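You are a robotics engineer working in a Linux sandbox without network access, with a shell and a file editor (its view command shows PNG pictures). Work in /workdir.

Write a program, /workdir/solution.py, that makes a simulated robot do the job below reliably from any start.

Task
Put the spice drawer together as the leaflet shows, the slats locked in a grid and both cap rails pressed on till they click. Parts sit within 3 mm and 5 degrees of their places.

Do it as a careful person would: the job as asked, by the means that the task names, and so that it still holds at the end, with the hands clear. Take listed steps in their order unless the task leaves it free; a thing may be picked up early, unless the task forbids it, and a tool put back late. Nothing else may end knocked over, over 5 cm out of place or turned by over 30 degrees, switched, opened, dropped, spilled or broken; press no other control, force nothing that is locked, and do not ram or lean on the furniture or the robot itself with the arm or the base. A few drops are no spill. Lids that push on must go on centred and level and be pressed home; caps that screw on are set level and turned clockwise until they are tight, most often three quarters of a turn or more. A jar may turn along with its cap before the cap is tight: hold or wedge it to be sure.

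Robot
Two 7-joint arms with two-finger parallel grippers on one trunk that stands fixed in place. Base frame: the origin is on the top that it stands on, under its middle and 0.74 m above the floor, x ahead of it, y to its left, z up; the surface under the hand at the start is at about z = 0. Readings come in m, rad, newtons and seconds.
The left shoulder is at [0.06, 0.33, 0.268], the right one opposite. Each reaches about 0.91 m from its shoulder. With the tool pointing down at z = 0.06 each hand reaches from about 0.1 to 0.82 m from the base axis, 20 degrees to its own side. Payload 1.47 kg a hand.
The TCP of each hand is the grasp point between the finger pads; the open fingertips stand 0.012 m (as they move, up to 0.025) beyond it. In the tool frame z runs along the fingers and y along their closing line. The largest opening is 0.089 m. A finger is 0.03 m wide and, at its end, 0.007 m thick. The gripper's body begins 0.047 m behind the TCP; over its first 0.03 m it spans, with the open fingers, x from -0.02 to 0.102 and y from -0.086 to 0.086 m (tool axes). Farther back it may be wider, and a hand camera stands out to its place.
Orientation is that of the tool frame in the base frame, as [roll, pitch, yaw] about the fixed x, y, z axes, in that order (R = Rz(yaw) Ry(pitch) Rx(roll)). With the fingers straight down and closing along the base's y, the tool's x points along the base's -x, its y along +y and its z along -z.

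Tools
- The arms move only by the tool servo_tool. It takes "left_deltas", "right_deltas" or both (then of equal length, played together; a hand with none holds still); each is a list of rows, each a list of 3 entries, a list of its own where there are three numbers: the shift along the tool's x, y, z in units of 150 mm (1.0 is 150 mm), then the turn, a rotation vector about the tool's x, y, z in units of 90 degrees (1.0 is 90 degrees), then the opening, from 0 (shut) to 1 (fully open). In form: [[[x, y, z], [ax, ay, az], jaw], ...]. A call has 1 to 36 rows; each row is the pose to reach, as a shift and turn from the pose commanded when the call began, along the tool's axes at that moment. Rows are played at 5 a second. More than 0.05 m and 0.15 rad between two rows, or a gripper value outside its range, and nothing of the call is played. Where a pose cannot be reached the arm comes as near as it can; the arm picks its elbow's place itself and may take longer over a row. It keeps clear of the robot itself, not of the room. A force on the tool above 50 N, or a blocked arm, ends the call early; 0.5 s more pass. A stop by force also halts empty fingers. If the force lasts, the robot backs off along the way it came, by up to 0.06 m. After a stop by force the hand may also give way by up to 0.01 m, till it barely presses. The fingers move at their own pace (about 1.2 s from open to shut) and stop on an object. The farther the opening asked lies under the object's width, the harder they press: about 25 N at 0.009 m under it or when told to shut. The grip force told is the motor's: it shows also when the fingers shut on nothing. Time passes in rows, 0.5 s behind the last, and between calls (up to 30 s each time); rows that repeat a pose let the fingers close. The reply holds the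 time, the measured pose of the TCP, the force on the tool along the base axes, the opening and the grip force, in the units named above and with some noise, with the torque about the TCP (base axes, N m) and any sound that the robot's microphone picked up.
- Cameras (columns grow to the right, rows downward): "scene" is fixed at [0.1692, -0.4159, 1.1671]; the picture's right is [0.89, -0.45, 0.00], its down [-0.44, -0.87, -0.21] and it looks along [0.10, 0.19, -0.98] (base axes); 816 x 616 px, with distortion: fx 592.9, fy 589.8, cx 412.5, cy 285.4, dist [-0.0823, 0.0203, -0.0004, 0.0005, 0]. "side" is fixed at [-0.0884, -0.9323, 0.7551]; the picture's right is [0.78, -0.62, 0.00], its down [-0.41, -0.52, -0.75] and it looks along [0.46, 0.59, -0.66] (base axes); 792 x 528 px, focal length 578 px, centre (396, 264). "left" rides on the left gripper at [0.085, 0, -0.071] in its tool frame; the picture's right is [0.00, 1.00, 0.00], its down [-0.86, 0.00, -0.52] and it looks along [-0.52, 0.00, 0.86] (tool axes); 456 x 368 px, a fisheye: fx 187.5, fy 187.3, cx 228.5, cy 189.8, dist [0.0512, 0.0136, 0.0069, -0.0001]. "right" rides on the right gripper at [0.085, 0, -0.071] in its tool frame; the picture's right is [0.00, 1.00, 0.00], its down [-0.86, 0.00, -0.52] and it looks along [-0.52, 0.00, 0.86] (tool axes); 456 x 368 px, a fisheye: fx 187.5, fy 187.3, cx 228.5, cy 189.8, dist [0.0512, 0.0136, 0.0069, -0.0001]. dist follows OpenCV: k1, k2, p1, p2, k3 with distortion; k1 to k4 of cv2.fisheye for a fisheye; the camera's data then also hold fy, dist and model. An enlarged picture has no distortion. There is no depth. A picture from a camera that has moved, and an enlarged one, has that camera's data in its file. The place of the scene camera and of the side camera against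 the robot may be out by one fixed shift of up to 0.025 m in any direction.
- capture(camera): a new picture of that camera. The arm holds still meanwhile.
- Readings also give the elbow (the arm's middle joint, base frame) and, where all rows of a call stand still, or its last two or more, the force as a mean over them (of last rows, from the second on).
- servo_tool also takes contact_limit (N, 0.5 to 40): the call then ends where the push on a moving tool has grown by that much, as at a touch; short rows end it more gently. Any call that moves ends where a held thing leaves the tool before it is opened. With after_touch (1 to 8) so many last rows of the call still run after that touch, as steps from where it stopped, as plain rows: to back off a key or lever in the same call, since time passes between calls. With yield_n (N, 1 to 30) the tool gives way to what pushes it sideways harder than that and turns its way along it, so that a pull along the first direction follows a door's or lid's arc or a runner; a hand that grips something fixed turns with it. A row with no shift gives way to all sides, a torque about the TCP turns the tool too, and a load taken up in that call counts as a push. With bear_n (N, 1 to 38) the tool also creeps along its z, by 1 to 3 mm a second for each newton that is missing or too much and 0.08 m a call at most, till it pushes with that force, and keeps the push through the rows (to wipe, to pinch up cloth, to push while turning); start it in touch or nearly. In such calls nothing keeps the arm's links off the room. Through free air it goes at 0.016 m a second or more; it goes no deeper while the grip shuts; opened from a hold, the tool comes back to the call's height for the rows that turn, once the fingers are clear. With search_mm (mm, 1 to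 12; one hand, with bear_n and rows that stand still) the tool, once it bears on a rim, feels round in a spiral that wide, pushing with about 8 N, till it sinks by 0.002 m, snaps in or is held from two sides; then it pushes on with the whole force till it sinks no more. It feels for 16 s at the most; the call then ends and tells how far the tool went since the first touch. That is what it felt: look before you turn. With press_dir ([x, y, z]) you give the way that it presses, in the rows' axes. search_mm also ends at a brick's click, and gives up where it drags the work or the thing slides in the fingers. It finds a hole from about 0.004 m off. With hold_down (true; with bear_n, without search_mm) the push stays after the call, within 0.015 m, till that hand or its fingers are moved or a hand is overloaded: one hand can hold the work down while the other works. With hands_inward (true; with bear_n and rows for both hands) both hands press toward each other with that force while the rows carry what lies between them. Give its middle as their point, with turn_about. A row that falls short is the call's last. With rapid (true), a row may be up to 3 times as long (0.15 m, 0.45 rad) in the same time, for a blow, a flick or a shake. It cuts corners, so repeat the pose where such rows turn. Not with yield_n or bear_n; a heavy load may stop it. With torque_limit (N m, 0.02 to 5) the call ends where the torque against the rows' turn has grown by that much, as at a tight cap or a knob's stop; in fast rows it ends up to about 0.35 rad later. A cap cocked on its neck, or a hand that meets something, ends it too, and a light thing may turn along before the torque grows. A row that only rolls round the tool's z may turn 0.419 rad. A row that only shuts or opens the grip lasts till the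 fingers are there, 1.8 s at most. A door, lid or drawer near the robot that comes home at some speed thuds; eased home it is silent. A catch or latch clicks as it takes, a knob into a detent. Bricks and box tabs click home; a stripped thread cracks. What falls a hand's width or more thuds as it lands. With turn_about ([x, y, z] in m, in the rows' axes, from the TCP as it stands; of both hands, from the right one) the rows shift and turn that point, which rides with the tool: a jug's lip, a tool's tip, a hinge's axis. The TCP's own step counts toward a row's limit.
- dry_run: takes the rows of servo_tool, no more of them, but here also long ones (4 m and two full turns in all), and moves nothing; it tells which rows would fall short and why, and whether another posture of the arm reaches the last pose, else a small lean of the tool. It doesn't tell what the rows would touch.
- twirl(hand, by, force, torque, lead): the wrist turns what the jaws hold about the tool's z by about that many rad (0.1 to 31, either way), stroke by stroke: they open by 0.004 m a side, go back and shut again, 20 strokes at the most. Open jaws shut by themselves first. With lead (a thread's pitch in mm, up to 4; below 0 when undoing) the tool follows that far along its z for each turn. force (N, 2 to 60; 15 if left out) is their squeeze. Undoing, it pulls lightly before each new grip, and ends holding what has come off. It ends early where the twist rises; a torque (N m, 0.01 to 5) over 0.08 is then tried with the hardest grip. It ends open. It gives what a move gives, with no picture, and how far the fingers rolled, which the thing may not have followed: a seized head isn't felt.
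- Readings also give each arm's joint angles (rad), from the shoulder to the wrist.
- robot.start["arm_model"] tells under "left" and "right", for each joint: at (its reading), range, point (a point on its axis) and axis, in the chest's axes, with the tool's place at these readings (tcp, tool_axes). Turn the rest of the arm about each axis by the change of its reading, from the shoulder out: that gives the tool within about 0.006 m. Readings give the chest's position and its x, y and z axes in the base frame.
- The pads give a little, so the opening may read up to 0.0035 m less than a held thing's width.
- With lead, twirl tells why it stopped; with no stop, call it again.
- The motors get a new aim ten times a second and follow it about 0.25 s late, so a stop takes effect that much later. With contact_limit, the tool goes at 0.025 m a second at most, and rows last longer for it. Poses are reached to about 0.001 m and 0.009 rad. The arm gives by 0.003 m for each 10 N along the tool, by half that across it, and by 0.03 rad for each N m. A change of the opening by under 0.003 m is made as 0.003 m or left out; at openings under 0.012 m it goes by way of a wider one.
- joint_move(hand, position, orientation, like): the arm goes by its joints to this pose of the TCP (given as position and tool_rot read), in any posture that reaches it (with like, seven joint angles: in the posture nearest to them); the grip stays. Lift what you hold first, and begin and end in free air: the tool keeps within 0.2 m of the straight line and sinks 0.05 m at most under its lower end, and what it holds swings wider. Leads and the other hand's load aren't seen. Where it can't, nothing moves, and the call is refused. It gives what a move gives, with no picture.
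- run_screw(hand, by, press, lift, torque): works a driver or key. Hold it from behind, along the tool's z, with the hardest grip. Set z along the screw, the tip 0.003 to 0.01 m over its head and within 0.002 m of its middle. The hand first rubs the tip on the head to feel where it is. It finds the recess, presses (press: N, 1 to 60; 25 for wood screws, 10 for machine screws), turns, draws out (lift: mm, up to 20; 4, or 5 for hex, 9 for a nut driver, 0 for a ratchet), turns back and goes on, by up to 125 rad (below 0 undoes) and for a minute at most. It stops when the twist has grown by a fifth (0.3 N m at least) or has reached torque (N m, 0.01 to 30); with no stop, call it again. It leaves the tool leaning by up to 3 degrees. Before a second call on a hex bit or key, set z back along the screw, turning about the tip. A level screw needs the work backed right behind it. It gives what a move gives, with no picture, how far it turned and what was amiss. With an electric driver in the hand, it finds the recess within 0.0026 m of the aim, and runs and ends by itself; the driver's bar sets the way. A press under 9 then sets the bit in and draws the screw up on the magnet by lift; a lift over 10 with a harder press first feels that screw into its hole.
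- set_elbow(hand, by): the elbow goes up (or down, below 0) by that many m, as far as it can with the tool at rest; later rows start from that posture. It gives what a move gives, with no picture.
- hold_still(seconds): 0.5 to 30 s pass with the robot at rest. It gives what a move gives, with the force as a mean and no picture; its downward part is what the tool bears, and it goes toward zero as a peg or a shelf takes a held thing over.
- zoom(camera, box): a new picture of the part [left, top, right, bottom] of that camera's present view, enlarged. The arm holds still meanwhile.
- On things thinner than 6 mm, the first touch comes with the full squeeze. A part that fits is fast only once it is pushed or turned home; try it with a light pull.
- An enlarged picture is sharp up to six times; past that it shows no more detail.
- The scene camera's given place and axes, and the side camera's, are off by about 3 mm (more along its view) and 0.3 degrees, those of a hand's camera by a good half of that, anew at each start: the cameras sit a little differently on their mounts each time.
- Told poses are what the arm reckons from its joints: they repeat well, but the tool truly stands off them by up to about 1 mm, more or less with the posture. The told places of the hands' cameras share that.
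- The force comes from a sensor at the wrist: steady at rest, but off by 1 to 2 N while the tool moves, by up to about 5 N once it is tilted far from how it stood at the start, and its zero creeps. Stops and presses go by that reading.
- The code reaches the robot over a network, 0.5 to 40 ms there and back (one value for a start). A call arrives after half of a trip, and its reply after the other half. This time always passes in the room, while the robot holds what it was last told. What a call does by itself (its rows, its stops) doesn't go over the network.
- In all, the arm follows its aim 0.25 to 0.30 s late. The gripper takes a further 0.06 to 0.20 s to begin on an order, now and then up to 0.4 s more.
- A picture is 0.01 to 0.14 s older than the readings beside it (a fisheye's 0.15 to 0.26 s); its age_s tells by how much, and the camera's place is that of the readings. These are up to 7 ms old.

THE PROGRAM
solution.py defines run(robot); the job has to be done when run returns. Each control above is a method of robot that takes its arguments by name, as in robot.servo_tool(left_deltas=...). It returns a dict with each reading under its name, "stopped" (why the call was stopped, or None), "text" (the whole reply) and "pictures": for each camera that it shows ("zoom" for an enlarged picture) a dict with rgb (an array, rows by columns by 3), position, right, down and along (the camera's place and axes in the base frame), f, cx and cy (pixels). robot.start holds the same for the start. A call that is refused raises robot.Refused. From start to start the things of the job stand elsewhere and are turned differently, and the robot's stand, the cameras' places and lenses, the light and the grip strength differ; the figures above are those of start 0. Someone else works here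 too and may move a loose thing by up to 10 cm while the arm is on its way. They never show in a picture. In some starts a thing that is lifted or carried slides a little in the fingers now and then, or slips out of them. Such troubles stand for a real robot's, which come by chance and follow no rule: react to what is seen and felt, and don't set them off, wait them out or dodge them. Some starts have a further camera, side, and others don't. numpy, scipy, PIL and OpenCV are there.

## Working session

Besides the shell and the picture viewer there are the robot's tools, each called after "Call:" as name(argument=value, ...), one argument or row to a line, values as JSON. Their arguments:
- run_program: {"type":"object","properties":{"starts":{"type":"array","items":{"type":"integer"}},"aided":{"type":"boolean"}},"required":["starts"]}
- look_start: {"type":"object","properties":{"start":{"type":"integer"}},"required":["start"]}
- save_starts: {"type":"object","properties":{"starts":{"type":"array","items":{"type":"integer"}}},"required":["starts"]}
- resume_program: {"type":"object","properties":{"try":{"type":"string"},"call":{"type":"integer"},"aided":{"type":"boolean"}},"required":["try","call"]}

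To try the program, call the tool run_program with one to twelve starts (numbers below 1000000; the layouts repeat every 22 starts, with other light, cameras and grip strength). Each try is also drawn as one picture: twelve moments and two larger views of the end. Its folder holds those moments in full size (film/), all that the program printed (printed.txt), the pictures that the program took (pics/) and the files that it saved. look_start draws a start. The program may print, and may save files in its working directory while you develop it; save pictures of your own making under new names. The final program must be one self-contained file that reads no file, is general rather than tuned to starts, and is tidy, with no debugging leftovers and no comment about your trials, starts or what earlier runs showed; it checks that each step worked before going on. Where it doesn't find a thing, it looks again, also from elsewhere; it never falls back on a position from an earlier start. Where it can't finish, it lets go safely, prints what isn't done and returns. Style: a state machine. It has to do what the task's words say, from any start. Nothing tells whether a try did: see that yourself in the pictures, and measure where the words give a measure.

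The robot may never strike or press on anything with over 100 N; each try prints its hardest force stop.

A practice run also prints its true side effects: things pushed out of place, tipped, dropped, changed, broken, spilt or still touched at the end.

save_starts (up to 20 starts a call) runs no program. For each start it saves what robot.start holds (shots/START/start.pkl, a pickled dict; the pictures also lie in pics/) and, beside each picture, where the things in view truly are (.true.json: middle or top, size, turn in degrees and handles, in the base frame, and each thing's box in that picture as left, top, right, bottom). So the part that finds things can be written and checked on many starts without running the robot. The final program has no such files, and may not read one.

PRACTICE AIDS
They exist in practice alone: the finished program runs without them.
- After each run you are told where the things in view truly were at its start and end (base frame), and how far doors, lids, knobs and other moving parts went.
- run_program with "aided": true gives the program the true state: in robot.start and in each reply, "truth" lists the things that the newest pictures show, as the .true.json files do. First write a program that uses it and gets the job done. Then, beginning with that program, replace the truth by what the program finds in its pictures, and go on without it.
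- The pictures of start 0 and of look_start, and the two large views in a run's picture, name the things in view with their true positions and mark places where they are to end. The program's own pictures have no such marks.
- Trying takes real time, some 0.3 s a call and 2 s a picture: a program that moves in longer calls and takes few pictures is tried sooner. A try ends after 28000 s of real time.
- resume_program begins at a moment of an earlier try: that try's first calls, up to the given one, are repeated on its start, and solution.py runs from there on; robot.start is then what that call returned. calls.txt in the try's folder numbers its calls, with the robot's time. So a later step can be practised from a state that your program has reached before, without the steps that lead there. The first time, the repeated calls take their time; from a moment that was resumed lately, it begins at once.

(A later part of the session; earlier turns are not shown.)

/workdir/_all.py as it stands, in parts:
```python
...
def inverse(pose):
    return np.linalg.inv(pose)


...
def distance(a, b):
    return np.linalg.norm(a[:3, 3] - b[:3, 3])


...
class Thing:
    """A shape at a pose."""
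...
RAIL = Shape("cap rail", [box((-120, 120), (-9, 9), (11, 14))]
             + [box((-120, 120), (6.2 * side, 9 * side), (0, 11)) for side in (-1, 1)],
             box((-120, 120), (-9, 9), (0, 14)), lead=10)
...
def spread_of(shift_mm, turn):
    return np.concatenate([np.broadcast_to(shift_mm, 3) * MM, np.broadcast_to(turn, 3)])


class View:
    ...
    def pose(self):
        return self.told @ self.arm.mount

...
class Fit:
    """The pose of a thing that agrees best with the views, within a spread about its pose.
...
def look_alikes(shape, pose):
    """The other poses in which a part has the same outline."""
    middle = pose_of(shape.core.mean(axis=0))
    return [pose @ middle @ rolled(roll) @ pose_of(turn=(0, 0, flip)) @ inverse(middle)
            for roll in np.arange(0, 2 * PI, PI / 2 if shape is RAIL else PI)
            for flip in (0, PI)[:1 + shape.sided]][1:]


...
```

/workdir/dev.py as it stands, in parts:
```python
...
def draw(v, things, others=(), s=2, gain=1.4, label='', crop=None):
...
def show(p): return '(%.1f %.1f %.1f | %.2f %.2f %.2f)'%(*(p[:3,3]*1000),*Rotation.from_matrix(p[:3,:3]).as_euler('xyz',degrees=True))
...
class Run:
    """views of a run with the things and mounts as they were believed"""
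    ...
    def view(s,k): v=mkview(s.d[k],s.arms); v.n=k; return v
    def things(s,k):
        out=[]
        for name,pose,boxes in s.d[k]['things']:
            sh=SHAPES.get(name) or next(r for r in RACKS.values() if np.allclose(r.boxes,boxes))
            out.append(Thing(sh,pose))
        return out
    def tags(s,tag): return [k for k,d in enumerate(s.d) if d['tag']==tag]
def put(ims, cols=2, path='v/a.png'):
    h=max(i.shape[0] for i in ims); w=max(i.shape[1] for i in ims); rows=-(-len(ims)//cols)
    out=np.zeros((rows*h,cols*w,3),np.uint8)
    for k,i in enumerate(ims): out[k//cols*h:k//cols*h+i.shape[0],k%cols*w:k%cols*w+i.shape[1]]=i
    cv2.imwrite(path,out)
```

View /workdir/v/a.png

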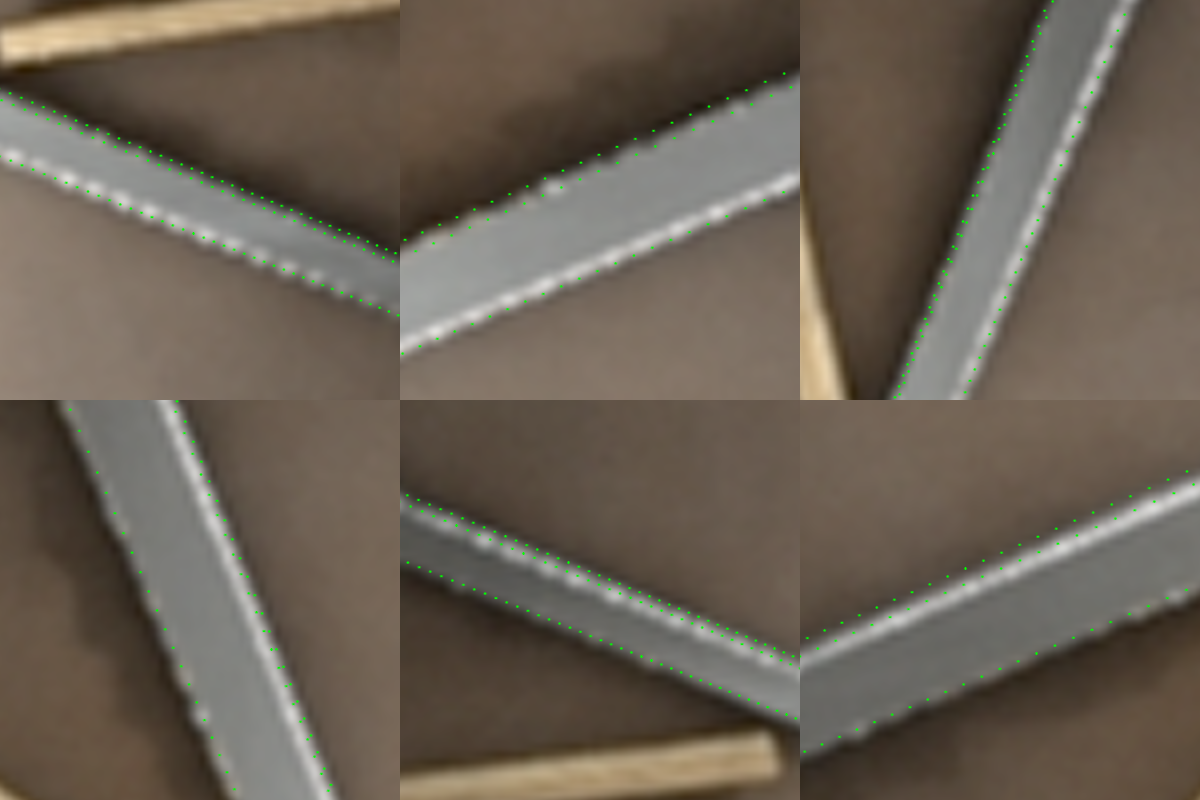

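```bash
cd /workdir; awk 'NR>=494' runs/037_start3/log.txt | grep -v "sup 0.[0-3]" | grep -v "fit leaflet\|fit frame" | cut -c1-200 | head -64
```

```text
CHOOSE [the left cap rail] call 778 t=1560 cpu=199
LOCATE [the left cap rail] call 778 t=1560 cpu=199
    fit cap rail v161-161 (233.0 268.8 0.4 | -0.00 -0.12 -178.40) step [-0.  -1.2  0.1  0.  -0.  -1.3] sup 0.94 end 0.60 n 130 ev 77
PICK [the left cap rail] call 783 t=1574 cpu=200
    grasp left q 0 along -35 open 30 w 18.0 (-35.0 0.0 26.8 | 180.00 0.00 180.00)
ALIGN [the left cap rail] call 789 t=1583 cpu=200
    FORCED DROP 6 22 (232.6 270.3 118.2 | -0.32 -0.12 -178.51)
    ** Dropped ['(310.2 217.1 144.0 | -179.62 0.17 0.97)', '(279.6 -560.1 329.9 | -179.91 0.00 0.00)']
SEARCH [the left cap rail] call 791 t=1587 cpu=200
    fit cap rail v162-168 (318.3 -42.1 75.3 | 5.02 0.12 0.16) step [ 1.7  0.6 -3.8 87.6  2.3  2.7] sup 0.55 end 0.32 n 347 ev 69
    fit cap rail v162-168 (317.6 -35.1 81.7 | 93.75 0.13 0.18) step [ -0.7  -1.   -0.5 -22.2   0.3  -0.2] sup 0.40 end 0.41 n 566 ev 29
    fit cap rail v162-168 (318.3 -43.0 89.1 | -176.30 0.19 0.17) step [  0.   -0.1   0.2 -23.1  -1.2  -0.1] sup 0.59 end 0.35 n 514 ev 123
    fit cap rail v162-168 (317.8 -48.7 80.9 | -88.86 0.16 0.17) step [ -0.5   1.3   0.9 -67.8  -0.2   0.7] sup 0.55 end 0.37 n 350 ev 70
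    fit cap rail v162-168 (231.6 275.0 4.6 | 4.81 -0.08 -178.42) step [ 1.2 -8.   4.3 84.   0.7 -1.7] sup 0.49 end 0.16 n 1353 ev 188
    fit cap rail v162-168 (248.1 275.3 4.5 | 5.85 -0.05 -178.45) step [-0.2  0.  -0.1 18.2  0.5 -0.5] sup 0.54 end 0.69 n 1353 ev 261
    fit cap rail v162-168 (248.3 271.0 10.0 | 95.30 0.08 -178.39) step [-0.  -1.9  2.2 -9.6  0.8 -2.3] sup 0.78 end 0.90 n 1930 ev 824
    fit cap rail v162-168 (248.6 278.2 20.2 | -170.24 -0.09 -178.56) step [-0.5  0.7 -1.9 68.1  1.   1.8] sup 0.47 end 0.33 n 2627 ev 328
    fit cap rail v162-168 (247.9 284.9 8.8 | -84.73 0.02 -178.42) step [ -0.1   1.8  -2.1 -10.2  -0.3   1.2] sup 0.85 end 0.73 n 1583 ev 786
    fit cap rail v162-168 (247.8 285.4 8.9 | -89.97 0.11 -178.44) step [0.1 0.5 0.4 0.5 0.2 1.5] sup 0.76 end 0.77 n 1693 ev 695
      misfit [318.9 -88.1]
LOCATE [the left cap rail] call 811 t=1620 cpu=210
    fit cap rail v169-169 (247.8 285.2 8.1 | -84.30 0.05 -178.41) step [ 0.1  0.8 -0.4  7.5 -0.1  0.5] sup 0.86 end 0.68 n 199 ev 101
PICK [the left cap rail] call 814 t=1638 cpu=211
    grasp left q 1 along -70 open 38 w 13.2 (-70.0 -19.5 7.0 | 90.00 0.00 -180.00)
HAND_OVER [the left cap rail] call 820 t=1648 cpu=211
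    fit cap rail v170-170 (297.5 1.4 246.2 | -45.20 2.71 -177.15) step [ 1.3  4.6 -2.3 -0.9 -5.5 70.6] sup 0.57 end 0.50 n 119 ev 26
    grasp right q 0 along -10 open 42 w 18.0 (-10.0 0.0 19.3 | 180.00 0.00 180.00)
ALIGN [the left cap rail] call 838 t=1690 cpu=213
    fit cap rail v171-171 (315.2 -71.0 118.3 | -0.09 -0.34 -179.97) step [ 0.6 -0.2 -1.4 -0.  -5.5  2.5] sup 0.84 end 0.85 n 69 ev 34
INSERT [the left cap rail] call 841 t=1693 cpu=213
      feel False (314.6 -43.1 112.5 | -0.09 -0.34 -179.97) [ 0.    0.5  -0.8  -0.07  0.01 -0.02]
      feel False (315.2 -44.0 106.5 | -0.09 -0.34 -179.97) [-0.4   0.5  -0.8  -0.08 -0.05 -0.02]
      feel False (315.4 -43.6 98.8 | -0.09 -0.34 -179.97) [ 0.1   0.5  -0.4  -0.08  0.02 -0.02]
      feel False (315.0 -42.9 91.8 | -0.09 -0.34 -179.97) [-0.1   0.4  -0.4  -0.06 -0.01 -0.02]
      feel False (315.3 -42.7 85.9 | -0.03 -0.16 -179.97) [ 0.5   0.7   1.   -0.09  0.15 -0.03]
      feel True (315.3 -42.4 85.4 | -0.09 0.07 -179.97) [-0.5   0.3   1.1  -0.1  -0.17 -0.06]
      feel True (315.9 -41.8 85.2 | -0.09 0.07 -179.97) [-0.3   0.1   2.   -0.13 -0.02 -0.05]
      feel True (316.3 -41.2 85.3 | -0.09 -0.05 -179.97) [-0.3   0.3   0.6  -0.06 -0.09 -0.03]
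PRESS [the left cap rail] call 854 t=1710 cpu=213
      feel True (316.1 -41.5 122.2 | -179.91 -0.29 -0.11) [-0.2   0.7  -0.6  -0.11 -0.02 -0.02]
      feel True (246.7 -41.1 132.8 | -179.68 0.06 -0.11) [ 1.1   0.5   1.4  -0.06 -0.01 -0.02]
    short right 3 (246.8 -41.2 132.4 | -179.22 -0.23 -0.11) of (243.4 -46.1 117.8 | 180.00 0.00 -0.02) q [0.836, -0.293, 0.161, 2.641, 0.073, 0.778, 0.941] 
    short right 6 (245.3 -44.2 142.3 | -179.39 -0.29 -0.11) of (247.1 -40.9 152.2 | -178.71 -0.57 -0.11) q [0.833, -0.326, 0.162, 2.635, 0.073, 0.819, 0.939] 
    ** Blocked ['(280.3 560.0 329.7 | -179.91 -0.11 -0.17)', '(245.3 -44.2 142.3 | -179.39 -0.29 -0.11)']
RECOVER [the left cap rail] call 884 t=1747 cpu=213
SEARCH [the left cap rail] call 886 t=1750 cpu=213
    fit cap rail v173-179 (314.9 -45.4 76.1 | 1.99 0.13 0.02) step [ 0.1 -2.5 -2.9 34.8  2.2 -1.5] sup 0.47 end 0.40 n 1319 ev 154
    fit cap rail v173-179 (315.3 -35.8 81.3 | 96.94 0.07 0.07) step [ 0.4 -2.7 -2.8 86.3  1.   0.9] sup 0.60 end 0.58 n 1907 ev 482
    fit cap rail v173-179 (313.8 -44.9 85.4 | -176.34 0.22 -0.00) step [-1.2 -1.   4.7 29.1 -1.5  0.5] sup 0.45 end 0.29 n 1752 ev 173
    fit cap rail v173-179 (315.5 -49.7 79.3 | -84.14 0.09 0.06) step [ 0.5  3.2  2.8 67.5 -0.7 -0.7] sup 0.56 end 0.44 n 1547 ev 324
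    fit cap rail v173-179 (314.5 -41.9 78.5 | 7.57 -1.04 179.88) step [  0.5  -2.3  -0.6 132.1 -18.4  -1.9] sup 0.46 end 0.47 n 1346 ev 145
    fit cap rail v173-179 (315.3 -50.7 81.7 | 92.28 -0.68 179.98) step [ -0.7  -4.3  -2.2 -92.3   1.   -6.5] sup 0.58 end 0.40 n 1658 ev 377
    fit cap rail v173-179 (314.5 -43.0 90.9 | -179.89 -0.72 -179.97) step [   0.2   -1.9    1.8 -130.1   -5.9   -2.1] sup 0.45 end 0.25 n 2170 ev 227
    fit cap rail v173-179 (314.5 -38.3 82.2 | -79.51 -0.73 -179.98) step [ 0.1  2.5  4.  50.9 -1.4  5.8] sup 0.62 end 0.35 n 1316 ev 353
    fit cap rail v173-179 (265.7 -6.7 15.6 | -102.46 5.58 178.38) step [  0.5   2.6   5.2 174.7  30.6 -14.8] sup 0.57 end 0.55 n 1739 ev 382
    fit cap rail v173-179 (270.9 -6.9 14.3 | -99.89 5.27 178.47) step [ 5.3  1.4  0.4 44.7 -0.4 -5.6] sup 0.55 end 0.31 n 1679 ev 343
    fit cap rail v173-179 (267.0 -13.9 5.6 | -10.82 5.47 178.39) step [-0.5  2.  -1.3 28.6 -1.9 -0.1] sup 0.57 end 0.43 n 1087 ev 243
    fit cap rail v173-179 (265.7 -20.6 12.0 | 79.17 5.42 178.32) step [-0.1 -0.7 -0.3 28.6 -1.6  2.5] sup 0.55 end 0.45 n 1096 ev 218
    fit cap rail v173-179 (264.7 -16.6 20.8 | 172.37 5.38 178.96) step [ 0.3 -2.1 -0.3 83.3  5.2 -9.3] sup 0.47 end 0.41 n 2183 ev 262
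    fit cap rail v173-179 (265.7 -6.7 15.2 | -102.02 5.09 178.42) step [  1.8   1.1   4.5 158.2  31.8  -7.9] sup 0.58 end 0.57 n 1739 ev 392
    fit cap rail v173-179 (266.8 -13.9 4.8 | -9.66 4.86 178.59) step [-0.3  1.9 -1.8 41.  -4.5  2.2] sup 0.58 end 0.41 n 1082 ev 251
    fit cap rail v173-179 (265.8 -22.3 14.4 | 78.20 4.80 179.69) step [-0.3  2.4 -1.5  1.9 20.6  9.6] sup 0.60 end 0.51 n 1082 ev 266
    fit cap rail v173-179 (264.7 -16.5 20.8 | 173.82 4.86 179.17) step [  0.3  -2.1  -0.6 100.8   6.  -12.4] sup 0.47 end 0.44 n 2180 ev 256
    fit cap rail v173-179 (265.7 -24.1 16.4 | 89.99 4.60 179.62) step [-0.   0.7  0.3 -0.  -1.2  3.5] sup 0.53 end 0.49 n 1282 ev 237
```

```bash
cd /workdir; python - <<'E'
from dev import *
r=Run('runs/037_start3'); ims=[]
for k in (169,170,171):
    v=r.view(k); T=r.things(k); 
    im=draw(v,[],T,s=2,label=str(k)); f=640/im.shape[1]; ims.append(cv2.resize(im,None,fx=f,fy=f))
    t=min((t for t in T if t.shape is RAIL),key=lambda t:np.linalg.norm(t.middle-v.pose[:3,3])); O=[o for o in T if o is not t]
    for p in [t.pose]+look_alikes(RAIL,t.pose):
        f=Fit(Thing(RAIL,p),[v],O,spread_of(2,0.02)); print(k,show(f.pose),'%.2f %.2f %d merit %.0f ev %.0f'%(f.support,f.end_support,f.seen,f.seen*f.support**4,f.evidence))
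k=[k for k in r.tags('align') if k<161][-1]; v=r.view(k); T=r.things(k)
im=draw(v,[],T,s=2,label=str(k)); f=640/im.shape[1]
k-=1; v=r.view(k); im=draw(v,[],T,s=2,label=str(k)); ims.append(cv2.resize(im,None,fx=f,fy=f))
put(ims)
E
```

```text
169 (247.3 285.1 6.5 | -84.73 -0.32 -178.44) 0.92 0.75 199 merit 140 ev 112
169 (247.6 279.8 2.2 | 5.38 -0.12 -178.39) 0.60 0.50 132 merit 17 ev 33
169 (247.8 271.2 7.8 | 95.38 -0.26 -178.44) 0.92 0.77 199 merit 143 ev 114
169 (247.7 277.5 13.1 | -174.42 0.46 -178.28) 0.53 0.51 376 merit 30 ev 69
170 (297.5 1.1 246.6 | -45.27 2.75 -177.23) 0.54 0.47 128 merit 11 ev 24
170 (299.0 -9.8 246.9 | 44.57 3.15 -178.01) 0.60 0.31 187 merit 23 ev 46
170 (298.6 -10.5 258.2 | 133.73 2.82 -177.65) 0.43 0.57 372 merit 13 ev 31
170 (296.7 0.7 256.2 | -135.31 2.74 -177.30) 0.60 0.41 187 merit 24 ev 47
171 (315.0 -71.1 118.8 | -0.07 -0.28 -179.87) 0.86 0.94 67 merit 37 ev 34
171 (313.9 -76.7 127.1 | 90.20 0.06 -179.89) 0.70 0.72 109 merit 26 ev 38
171 (316.7 -70.6 135.5 | -178.81 0.73 -179.85) 0.58 0.87 219 merit 25 ev 51
171 (314.0 -62.6 126.7 | -90.01 -0.05 -179.86) 0.74 0.71 73 merit 22 ev 29
```

View /workdir/v/a.png

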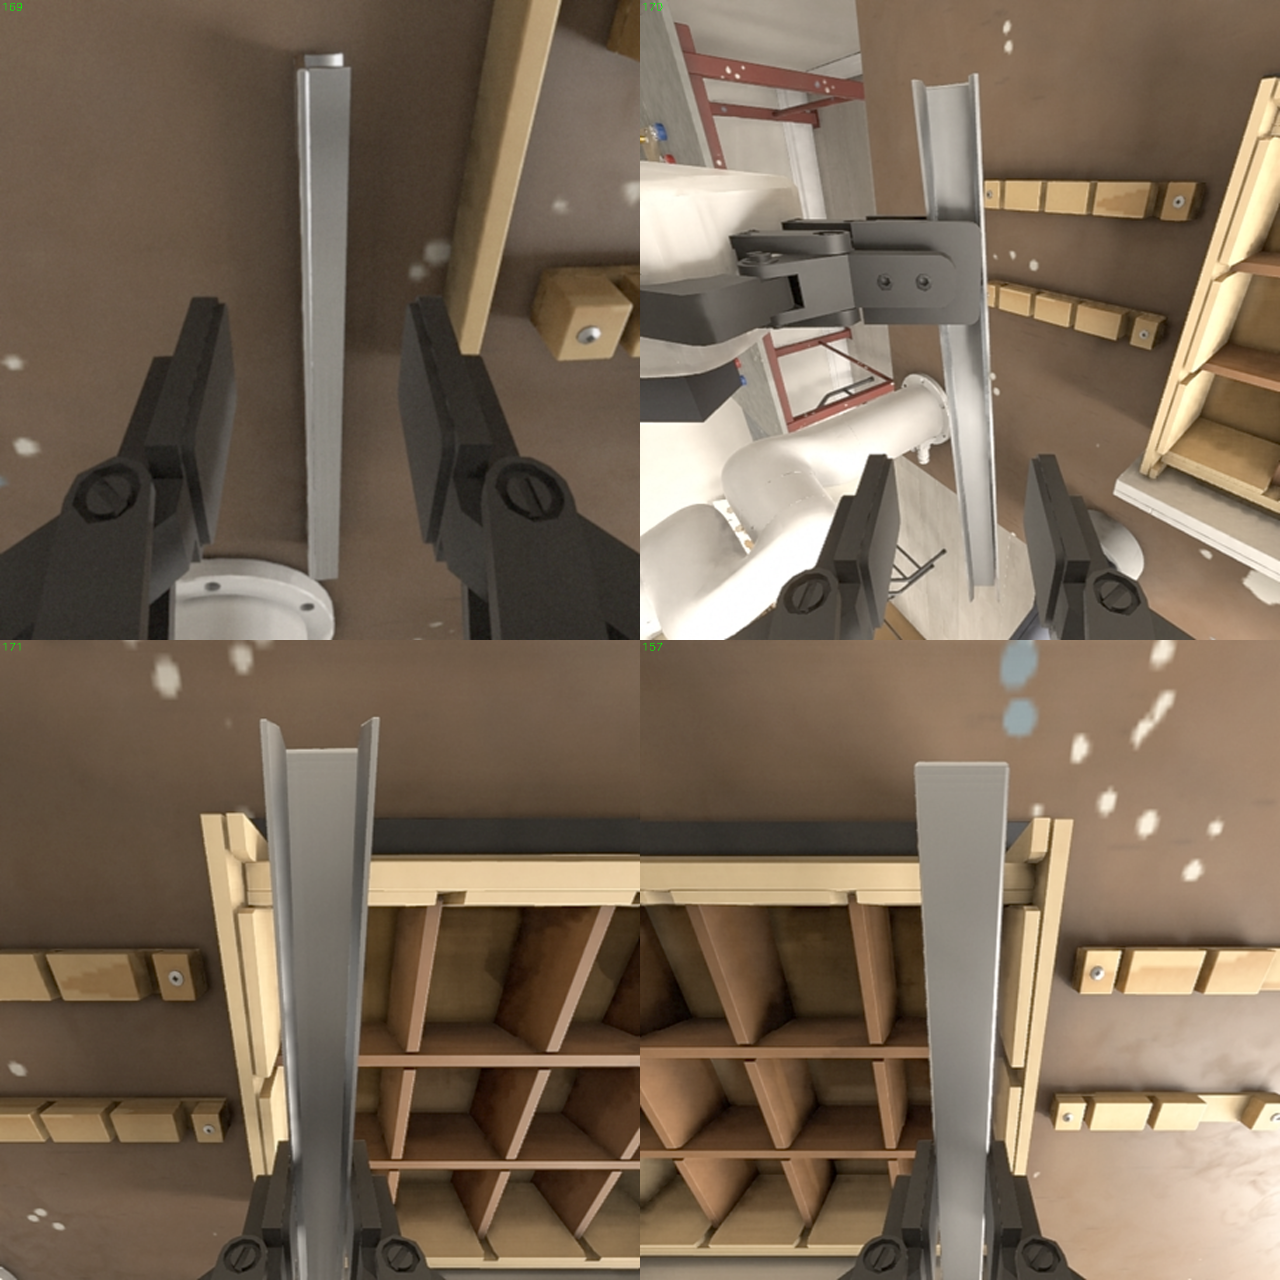

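```bash
cd /workdir; awk 'NR>=157' runs/037_start10/log.txt | grep -v "sup 0.[0-4]" | grep -v "fit leaflet\|fit frame" | cut -c1-200 | head -50; ls runs | tail -50 | tr '\n' ' '; df -h . | tail -1
```

```text
CHOOSE [the right short slat] call 209 t=449 cpu=78
LOCATE [the right short slat] call 209 t=449 cpu=78
    fit short slat v49-49 (329.5 78.8 4.6 | 0.12 0.08 -179.96) step [ 0.7 -2.2  0.1  2.2  0.3  3.1] sup 0.80 end 0.71 n 214 ev 96
PICK [the right short slat] call 214 t=466 cpu=79
    grasp left q 0 along 0 open 30 w 6.0 (0.0 0.0 52.8 | 180.00 0.00 180.00)
ALIGN [the right short slat] call 220 t=475 cpu=79
    FORCED DROP 16 21 (332.5 -174.9 145.0 | -0.09 -0.03 179.89)
    ** Dropped ['(314.3 -234.0 196.4 | -179.91 0.11 -0.11)', '(280.2 -559.8 329.6 | 179.97 0.11 0.00)']
SEARCH [the right short slat] call 222 t=481 cpu=79
    fit long slat v50-56 (330.1 -434.4 5.1 | -0.29 0.10 -0.09) step [-0.   0.4 -0.5 -4.8  0.7  0.6] sup 0.70 end 0.74 n 1370 ev 482
    fit long slat v50-56 (330.0 -386.2 5.4 | 0.42 0.12 179.97) step [ 0.2 -0.7  0.2  7.8  2.4  1.4] sup 0.76 end 0.64 n 1535 ev 628
    fit cap rail v50-56 (380.8 282.4 -1.4 | -1.72 -0.18 -175.30) step [ -1.    0.4  -1.4 -29.8  -2.9   2. ] sup 0.79 end 0.65 n 586 ev 261
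    fit cap rail v50-56 (299.5 -675.6 -0.6 | -1.22 -0.18 -51.50) step [ -0.9  -0.5  -0.9 -21.2  -0.6   3.3] sup 0.66 end 0.52 n 651 ev 202
    fit short slat v50-56 (330.8 170.8 6.0 | -2.61 -0.19 -0.05) step [  0.7  -0.5   1.3 -45.5  -2.1   1.3] sup 0.59 end 0.70 n 566 ev 139
    fit short slat v50-56 (330.5 125.2 4.5 | -0.87 0.11 179.73) step [ -0.7  -0.1  -0.4 -15.    1.2  -3.3] sup 0.67 end 0.74 n 966 ev 310
    fit short slat v50-56 (337.9 -201.0 50.6 | 91.83 -22.52 -1.04) step [-0.2  1.2 -0.4 28.7  7.8 11. ] sup 0.72 end 0.64 n 1607 ev 595
    fit short slat v50-56 (337.6 -254.9 49.1 | -87.88 -22.60 -1.03) step [ 0.1 -0.2  0.   5.2 -0.2 -1.4] sup 0.61 end 0.37 n 1644 ev 422
    fit short slat v50-56 (338.3 -201.0 49.7 | 90.00 -22.59 -1.01) step [ 0.  -0.1 -0.   0.1  0.5  1.2] sup 0.72 end 0.64 n 1653 ev 609
      misfit [42.1 60.7]
LOCATE [the right short slat] call 245 t=528 cpu=90
    fit short slat v57-57 (338.6 -200.4 48.8 | 89.97 -22.60 -0.92) step [ 0.  -1.  -0.6  0.1  1.3  0.3] sup 0.86 end 0.83 n 191 ev 98
PICK [the right short slat] call 248 t=546 cpu=91
    grasp right q 3 along 60 open 78 w 53.6 (60.0 12.1 27.0 | 90.00 0.00 0.00)
HAND_OVER [the right short slat] call 254 t=556 cpu=91
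    ! right stopped in row 28 (right hand): the held thing left the tool; the commanded pose is now the measured one
    ** Dropped ['(279.8 560.0 329.8 | -179.79 -0.11 -0.11)', '(360.3 -100.0 265.6 | 153.27 -9.00 107.20)']
    grasp right q 3 along 60 open 78 w 21.6 (60.0 12.1 27.0 | 90.00 0.00 0.00)
SEARCH [the right short slat] call 256 t=563 cpu=92
    fit long slat v58-64 (329.7 -434.7 4.9 | -0.20 0.03 -0.08) step [-0.4  0.1 -0.7 -3.3 -0.5  0.7] sup 0.67 end 0.71 n 1150 ev 365
    fit long slat v58-64 (329.7 -386.2 5.4 | 0.22 0.10 179.98) step [ 0.5 -0.7  0.1  4.4  2.   1.5] sup 0.76 end 0.63 n 1482 ev 601
    fit cap rail v58-64 (380.8 282.4 -1.3 | -1.78 -0.03 -175.45) step [ -1.    0.5  -1.4 -30.9  -0.2  -0.6] sup 0.76 end 0.67 n 549 ev 223
    fit cap rail v58-64 (299.3 -675.1 -0.2 | -1.04 -0.14 -51.52) step [ -1.4  -0.3  -0.5 -18.1   0.1   3. ] sup 0.65 end 0.62 n 684 ev 207
    fit short slat v58-64 (330.6 171.5 6.6 | -3.87 -0.01 -0.20) step [  0.6   0.8   1.9 -67.5   1.1  -1.2] sup 0.62 end 0.66 n 612 ev 163
    fit short slat v58-64 (330.5 125.5 4.3 | 0.08 0.04 179.83) step [-0.7 -0.9 -0.6  1.6 -0.1 -1.4] sup 0.68 end 0.76 n 1158 ev 381
    fit short slat v58-64 (386.1 -170.1 13.8 | -92.97 -0.31 102.11) step [   0.6    2.5   -0.6 -148.9  -10.    -6.1] sup 0.58 end 0.56 n 1461 ev 338
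    fit short slat v58-64 (386.1 -170.1 11.7 | -90.01 -0.44 102.11) step [ 0.   0.8 -0.1 -0.1 -0.  -2.3] sup 0.57 end 0.56 n 1460 ev 315
      misfit [217.5 -15.5]
LOCATE [the right short slat] call 276 t=596 cpu=103
DISLODGE [the right short slat] call 276 t=596 cpu=108
SEARCH [the right short slat] call 276 t=596 cpu=108
    fit long slat v65-71 (329.9 -434.9 4.6 | -0.22 0.13 -0.11) step [-0.2 -0.1 -1.1 -3.6  1.2  0.3] sup 0.69 end 0.73 n 1365 ev 470
    fit long slat v65-71 (329.8 -386.5 5.1 | 0.35 0.06 179.95) step [ 0.4 -0.4 -0.1  6.6  1.3  1. ] sup 0.76 end 0.67 n 1565 ev 636
    fit cap rail v65-71 (381.1 282.8 -1.6 | -1.52 -0.05 -175.41) step [ -1.3   0.   -1.7 -26.4  -0.5   0. ] sup 0.76 end 0.67 n 518 ev 213
    fit cap rail v65-71 (299.8 -674.8 -0.0 | -1.12 -0.09 -51.53) step [ -1.3   0.3  -0.3 -19.4   1.    2.9] sup 0.68 end 0.55 n 647 ev 214
    fit short slat v65-71 (330.4 171.3 5.4 | -2.78 0.33 -0.48) step [  0.6   0.1   0.7 -48.4   7.1  -6. ] sup 0.63 end 0.72 n 585 ev 163
    fit short slat v65-71 (330.7 125.3 4.4 | 0.15 0.07 179.81) step [-0.9 -0.7 -0.5  2.8  0.5 -1.7] sup 0.69 end 0.78 n 951 ev 328
    fit short slat v65-71 (386.1 -169.9 12.5 | -92.55 -0.66 102.24) step [  0.1   0.4  -0.1 -44.3  -2.   -3.9] sup 0.60 end 0.57 n 1511 ev 371
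    fit short slat v65-71 (333.4 -181.1 9.4 | 86.76 -0.73 102.23) step [  0.2  -0.4   0.  -12.   -0.2   1.1] sup 0.51 end 0.30 n 1475 ev 230
    fit short slat v65-71 (386.1 -169.9 11.0 | -90.00 -0.75 102.25) step [-0.1  0.3 -0.1 -0.1 -0.3 -1.5] sup 0.60 end 0.59 n 1567 ev 392
      misfit [217.4 -15.7]
017_start28 017_start5 018_start5 019_start5 020_start5 021_start23 022_start23 023_start11 023_start2 023_start4 023_start6 023_start7 023_start9 024_start11 024_start2 024_start4 024_start6 024_start7 024_start9 025_start2 026_start29 026_start30 026_start31 026_start32 026_start33 026_start34 027_start30 028_start1 028_start12 028_start14 028_start16 028_start3 028_start8 029_start14 030_start14 031_start1 032_start14 033_start14 034_start3 035_start8 036_start22 036_start25 036_start35 036_start36 037_start10 037_start13 037_start17 037_start20 037_start3 037_start5 /dev/vda        252G  7.4G   74G  10% /
```

```bash
cd /workdir; cat > t25.py <<'E'
"""upside-down test on held rails"""
from dev import *
for run in sorted(glob.glob('runs/02[3-9]_*')+glob.glob('runs/03*')):
    if not os.path.exists(run+'/data.pkl'): continue
    r=Run(run); last=-9
    for k in r.tags('align'):
        h=r.d[k]['held']
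        if not h or h[0]!='cap rail' or k==last+1: continue
        last=k; v=r.view(k); T=r.things(k); p=v.gripper[0]@h[1]
        t=min((t for t in T if t.shape is RAIL),key=lambda t:distance(t.pose,p)); O=[o for o in T if o is not t]
        piv=inverse(h[1])[:3,3]
        a=Fit(Thing(RAIL,p),[v],O,spread_of((0.7,0.7,4),(0.004,0.015,0.004)),pivot=piv)
        q=look_alikes(RAIL,a.pose)[1]
        b=Fit(Thing(RAIL,q),[v],O,spread_of((0.7,0.7,2),(0.004,0.015,0.004)))
        print(run[5:],k,'up %.2f %.2f %3d ev %3.0f | down %.2f %.2f %3d ev %3.0f'%(a.support,a.end_support,a.seen,a.evidence,b.support,b.end_support,b.seen,b.evidence),'<<<' if b.evidence>a.evidence else '',flush=True)
E
timeout 550 python t25.py
```

```text
026_start29 58 up 0.76 0.04  76 ev  31 | down 0.36 0.01 235 ev   2 
026_start29 60 up 0.71 0.06  78 ev  28 | down 0.33 0.05 237 ev  -5 
026_start29 65 up 0.86 0.98  69 ev  35 | down 0.31 0.14 247 ev  -9 
026_start30 101 up 0.89 0.99  69 ev  37 | down 0.29 0.29 233 ev -14 
026_start30 106 up 0.90 0.96  82 ev  45 | down 0.33 0.03 260 ev  -6 
026_start31 67 up 0.89 0.81  65 ev  35 | down 0.35 0.03 220 ev   1 
026_start31 72 up 0.75 0.98  72 ev  29 | down 0.27 0.49 238 ev -19 
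026_start32 81 up 0.88 0.96  76 ev  40 | down 0.33 0.00 236 ev  -5 
026_start32 86 up 0.84 0.98  88 ev  44 | down 0.28 0.01 260 ev -17 
026_start33 86 up 0.81 0.45  83 ev  38 | down 0.32 0.41 242 ev  -7 
026_start33 92 up 0.74 0.89  82 ev  32 | down 0.26 0.01 251 ev -23 
026_start34 84 up 0.93 0.93  65 ev  38 | down 0.31 0.40 241 ev -11 
026_start34 89 up 0.75 0.97  75 ev  30 | down 0.34 0.32 239 ev  -1 
027_start30 1 up 0.90 0.92  68 ev  37 | down 0.35 0.14 233 ev   0 
028_start12 149 up 0.86 0.05  73 ev  37 | down 0.31 0.44 243 ev  -9 
028_start12 162 up 0.87 0.99  73 ev  38 | down 0.28 0.01 240 ev -17 
028_start16 159 up 0.91 0.92  68 ev  38 | down 0.38 0.07 232 ev   6 
028_start16 174 up 0.77 0.86  74 ev  31 | down 0.30 0.08 241 ev -13 
036_start22 69 up 0.88 0.19  75 ev  40 | down 0.34 0.48 243 ev  -3 
036_start22 82 up 0.74 0.97  74 ev  29 | down 0.33 0.13 231 ev  -5 
036_start25 58 up 0.80 0.02  75 ev  34 | down 0.35 0.00 228 ev   1 
036_start25 95 up 0.84 0.93  75 ev  37 | down 0.28 0.45 231 ev -16 
036_start35 58 up 0.83 0.03  78 ev  38 | down 0.32 0.47 235 ev  -8 
036_start35 64 up 0.83 0.99  77 ev  37 | down 0.31 0.08 246 ev -10 
036_start36 58 up 0.88 0.02  72 ev  38 | down 0.33 0.48 244 ev  -4 
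036_start36 63 up 0.93 0.99  67 ev  39 | down 0.27 0.33 241 ev -19 
037_start13 128 up 0.85 0.51  50 ev  25 | down 0.33 0.11 181 ev  -4 
037_start13 151 up 0.72 0.90  74 ev  27 | down 0.37 0.00 229 ev   5 
037_start17 128 up 0.86 0.97  76 ev  39 | down 0.36 0.27 236 ev   1 
037_start17 141 up 0.88 0.99  77 ev  40 | down 0.38 0.03 244 ev   8 
037_start3 157 up 0.84 0.99  74 ev  37 | down 0.35 0.05 232 ev   0 
037_start3 171 up 0.84 0.85  69 ev  34 | down 0.53 0.02 219 ev  39 <<<
037_start3 236 up 0.71 0.81  70 ev  25 | down 0.59 0.22 251 ev  61 <<<
037_start3 238 up 0.68 0.12  76 ev  25 | down 0.60 0.01 248 ev  61 <<<
037_start3 240 up 0.77 0.95  78 ev  33 | down 0.61 0.70 258 ev  66 <<<
037_start3 242 up 0.72 0.31  79 ev  29 | down 0.59 0.58 260 ev  62 <<<
037_start3 244 up 0.72 0.91  81 ev  30 | down 0.56 0.01 268 ev  56 <<<
037_start3 246 up 0.68 0.00  75 ev  25 | down 0.56 0.11 269 ev  57 <<<
```

```bash
cd /workdir; ls *.py | tr '\n' ' '; ls runs/029_start14 runs/030_start14; cat runs/029_start14/printed.txt runs/030_start14/printed.txt | cut -c1-200 | head -60; cat res.sh; cat src/a_geometry.py | sed -n 1,216p
```

```text
_all.py aided.py cases.py collect.py dev.py drop.py ed.py kin.py lib.py mkresume.py ph.py sm.py solution.py srch.py stuck.py t1.py t10.py t11.py t12.py t13.py t14.py t14b.py t15.py t16.py t17.py t18.py t19.py t2.py t20.py t21.py t22.py t23.py t24.py t25.py t3.py t4.py t5.py t6.py t7.py t8.py t9.py tail_dev.py tail_drop.py tail_try.py view.py runs/029_start14:
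calls.txt
data.pkl
film
film.png
log.txt
pics
printed.txt
solution.py
states.pkl

runs/030_start14:
calls.txt
data.pkl
film
film.png
log.txt
pics
printed.txt
solution.py
states.pkl
Not done: the far long slat, the near long slat, the right cap rail, the left cap rail
extra {'search': 1} t=2301 cpu=9
Not done: the near long slat, the right cap rail, the left cap rail
extra {} t=2622 cpu=0
#!/bin/bash
# res.sh RUN LINE [steps] [extra files]
cd /workdir; python mkresume.py $1 $2; echo "_CTX['more'] = ${3:-1}" >> /tmp/resume.py; shift; shift; shift; ./build.sh tail_dev.py /tmp/resume.py "$@"
"""Assembles the spice drawer: back, front, three short slats, two long slats, two cap rails.

Things are found by fitting their edge models to the hands' pictures. Lengths are in metres
unless a name or a docstring says mm; a pose is a 4 x 4 matrix in the base frame.
"""
import itertools
from collections import Counter
from contextlib import suppress
from enum import Enum, auto
from functools import cache, cached_property
from typing import NamedTuple

import cv2
import numpy as np
from scipy.spatial.transform import Rotation

MM = 0.001
PI = np.pi


# ---------------------------------------------------------------- poses and boxes

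def pose_of(position=(0, 0, 0), turn=(0, 0, 0)):
    """The pose at a position, turned by a rotation vector."""
    pose = np.eye(4)
    pose[:3, :3] = Rotation.from_rotvec(turn).as_matrix()
    pose[:3, 3] = position
    return pose


def rolled(angle):
    return pose_of(turn=(angle, 0, 0))


def inverse(pose):
    return np.linalg.inv(pose)


def apply(pose, points):
    return np.asarray(points, float) @ pose[:3, :3].T + pose[:3, 3]


def transport(pose):
    """How a small shift and turn in a pose's own axes read in the axes that it is given in."""
    turn = pose[:3, :3]
    return np.block([[turn, np.cross(pose[:3, 3], turn.T).T], [np.zeros((3, 3)), turn]])


def step_between(a, b):
    """The shift and the turn, in a's axes, that take pose a to pose b."""
    return np.concatenate([(inverse(a) @ b)[:3, 3], turn_between(a, b)])


def raised(pose, height):
    return pose_of((0, 0, height)) @ pose


def turn_between(a, b):
    """The rotation vector, in a's axes, that turns pose a into pose b."""
    return Rotation.from_matrix(a[:3, :3].T @ b[:3, :3]).as_rotvec()


def angle_between(a, b):
    return np.linalg.norm(turn_between(a, b))


def distance(a, b):
    return np.linalg.norm(a[:3, 3] - b[:3, 3])


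def blend(a, b, share):
    pose = a @ pose_of(turn=share * turn_between(a, b))
    pose[:3, 3] += share * (b[:3, 3] - a[:3, 3])
    return pose


def heading(pose):
    return np.arctan2(pose[1, 0], pose[0, 0])


def cant(pose):
    """How far a pose is rolled, about its x, from lying squarely on one of its four sides."""
    return (np.arctan2(pose[2, 1], pose[2, 2]) + PI / 4) % (PI / 2) - PI / 4


def levelled(pose):
    return pose_of(pose[:3, 3], (0, 0, heading(pose)))


def unit(vectors):
    return vectors / np.maximum(np.linalg.norm(vectors, axis=-1, keepdims=True), 1e-12)


def box(x, y, z):
    """A box from its three ranges in mm."""
    return np.sort(np.array([x, y, z], float), axis=1).T * MM


class Solid:
    """Boxes placed in the base frame: their middles, axes (as columns) and half sizes."""

    def __init__(self, *placed):
        middles, axes, halves = [np.zeros((0, 3))], [np.zeros((0, 3, 3))], [np.zeros((0, 3))]
        for pose, boxes in placed:
            middles.append(apply(pose, boxes.mean(axis=1)))
            axes.append(np.broadcast_to(pose[:3, :3], (len(boxes), 3, 3)))
            halves.append((boxes[:, 1] - boxes[:, 0]) / 2)
        self.middles, self.axes, self.halves = map(np.concatenate, (middles, axes, halves))

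    @property
    def farthest(self):
        """How far it reaches along the base's x."""
        return (self.middles[:, 0] + (np.abs(self.axes[:, 0]) * self.halves).sum(axis=1)).max()

    def first_hit(self, origin, rays):
        """For each ray, the multiple of it at which it enters the solid, and that face's number."""
        towards = self.middles - origin
        clear = (towards ** 2).sum(axis=1) - (self.halves ** 2).sum(axis=1)
        cone = np.where(clear > 0, np.sqrt(abs(clear)), -np.inf)
        ray, hit = np.nonzero(unit(rays) @ towards.T > cone)
        way = (rays @ self.axes)[hit, ray].T + 1e-12
        centre = np.einsum("ni,nij->jn", towards, self.axes)[:, hit] / way
        span = self.halves.T[:, hit] / np.abs(way)
        enter, leave = (centre - span).max(axis=0), (centre + span).min(axis=0)
        order = np.nonzero((enter < leave) & (leave > 0))[0]
        order = order[np.argsort(-enter[order])]
        nearest, faces = np.full(len(rays), np.inf), np.full(len(rays), -1)
        nearest[ray[order]] = enter[order]
        faces[ray[order]] = 3 * hit[order] + (centre - span)[:, order].argmax(axis=0)
        return nearest, faces

    def gap(self, other):
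        """The least gap to another solid by separating axes; below zero where they overlap."""
        between = other.middles[None] - self.middles[:, None]
        reach = np.linalg.norm(self.halves, axis=1)[:, None] + np.linalg.norm(other.halves, axis=1)
        i, j = np.nonzero(np.linalg.norm(between, axis=2) < reach + 0.05)
        if len(i) == 0:
            return 0.05
        a, b = self.axes[i].transpose(0, 2, 1), other.axes[j].transpose(0, 2, 1)
        normals = np.concatenate([a, b, np.cross(a[:, :, None], b[:, None]).reshape(-1, 9, 3)], 1)
        usable = np.linalg.norm(normals, axis=2) > 1e-3
        normals = unit(normals)
        gaps = (np.abs(normals @ between[i, j, :, None])
                - np.abs(normals @ self.axes[i]) @ self.halves[i, :, None]
                - np.abs(normals @ other.axes[j]) @ other.halves[j, :, None])[..., 0]
        return min(0.05, np.where(usable, gaps, -np.inf).max(axis=1).min())


def solid_of(things, *more):
    return Solid(*[thing.placed for thing in things], *more)


class Shape:
    """A rigid shape made of boxes, with points along its edges.

    x runs along its length, z up from its foot. core is the box whose long edges anchor a
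    search; bulk holds boxes that take room but show no useful edges. It is gripped by its core
    or its other handles: from its top best lead mm from the middle, from other sides best aside
    mm from it, which leaves room for a second hand. roll is its lean when it stands.
    """

    def __init__(self, name, boxes, core, bulk=(), spacing=4, roll=0.0, lead=0, aside=70,
                 handles=()):
        self.name, self.core, self.roll = name, core, roll
        self.lead, self.aside, self.handles = lead * MM, aside * MM, [core, *handles]
        self.body, self.boxes = np.array(boxes), np.array([*boxes, *bulk])
        self.low, self.high = self.boxes[:, 0].min(axis=0), self.boxes[:, 1].max(axis=0)
        self.middle = (self.low + self.high) / 2
        self.sided = bool(abs(self.boxes[:, :, 1].sum()) > MM)
        self.corners = np.array([corner for low, high in self.boxes
                                 for corner in itertools.product(*zip(low, high))])
        found = [self._edge(low, high, axis, sides, spacing * MM)
                 for low, high in boxes for axis in range(3)
                 for sides in itertools.product((-1, 1), repeat=2)]
        self.points, self.tangents, self.outward, self.convex = map(np.concatenate, zip(*found))

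    def _edge(self, low, high, axis, sides, spacing):
        """Points on one edge of a box, where the shape as a whole has a corner."""
        length = high[axis] - low[axis]
        count = max(2, round(length / spacing)) if length > 3.5 * MM else 0
        across = np.delete(np.eye(3), axis, axis=0)
        points = np.tile(np.where(np.array(sides) @ across > 0, high, low), (count, 1))
        points[:, axis] = low[axis] + length * (np.arange(count) + 0.5) / max(count, 1)
        quadrants = np.array([(1, 1), (1, -1), (-1, 1), (-1, -1)]) @ across
        probes = (points[:, None] + 0.2 * MM * quadrants)[:, :, None]
        filled = ((probes > self.boxes[:, 0]) & (probes < self.boxes[:, 1])).all(axis=3).any(axis=2)
        outward = np.sign(-(filled @ quadrants))
        keep = filled.sum(axis=1) % 2 == 1
        return (points[keep], np.tile(np.eye(3)[axis], (keep.sum(), 1)), outward[keep],
                filled.sum(axis=1)[keep] == 1)


class Thing:
    """A shape at a pose."""

    def __init__(self, shape, pose):
        self.shape, self.pose = shape, pose

    @property
    def middle(self):
        return apply(self.pose, self.shape.middle)

    @property
    def placed(self):
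        return self.pose, self.shape.boxes


class Obstacle(NamedTuple):
    """Boxes that take room and hide things, but that are not looked for."""
    pose: np.ndarray
    boxes: np.ndarray
    shape = None

    @property
    def placed(self):
        return self.pose, self.boxes
```

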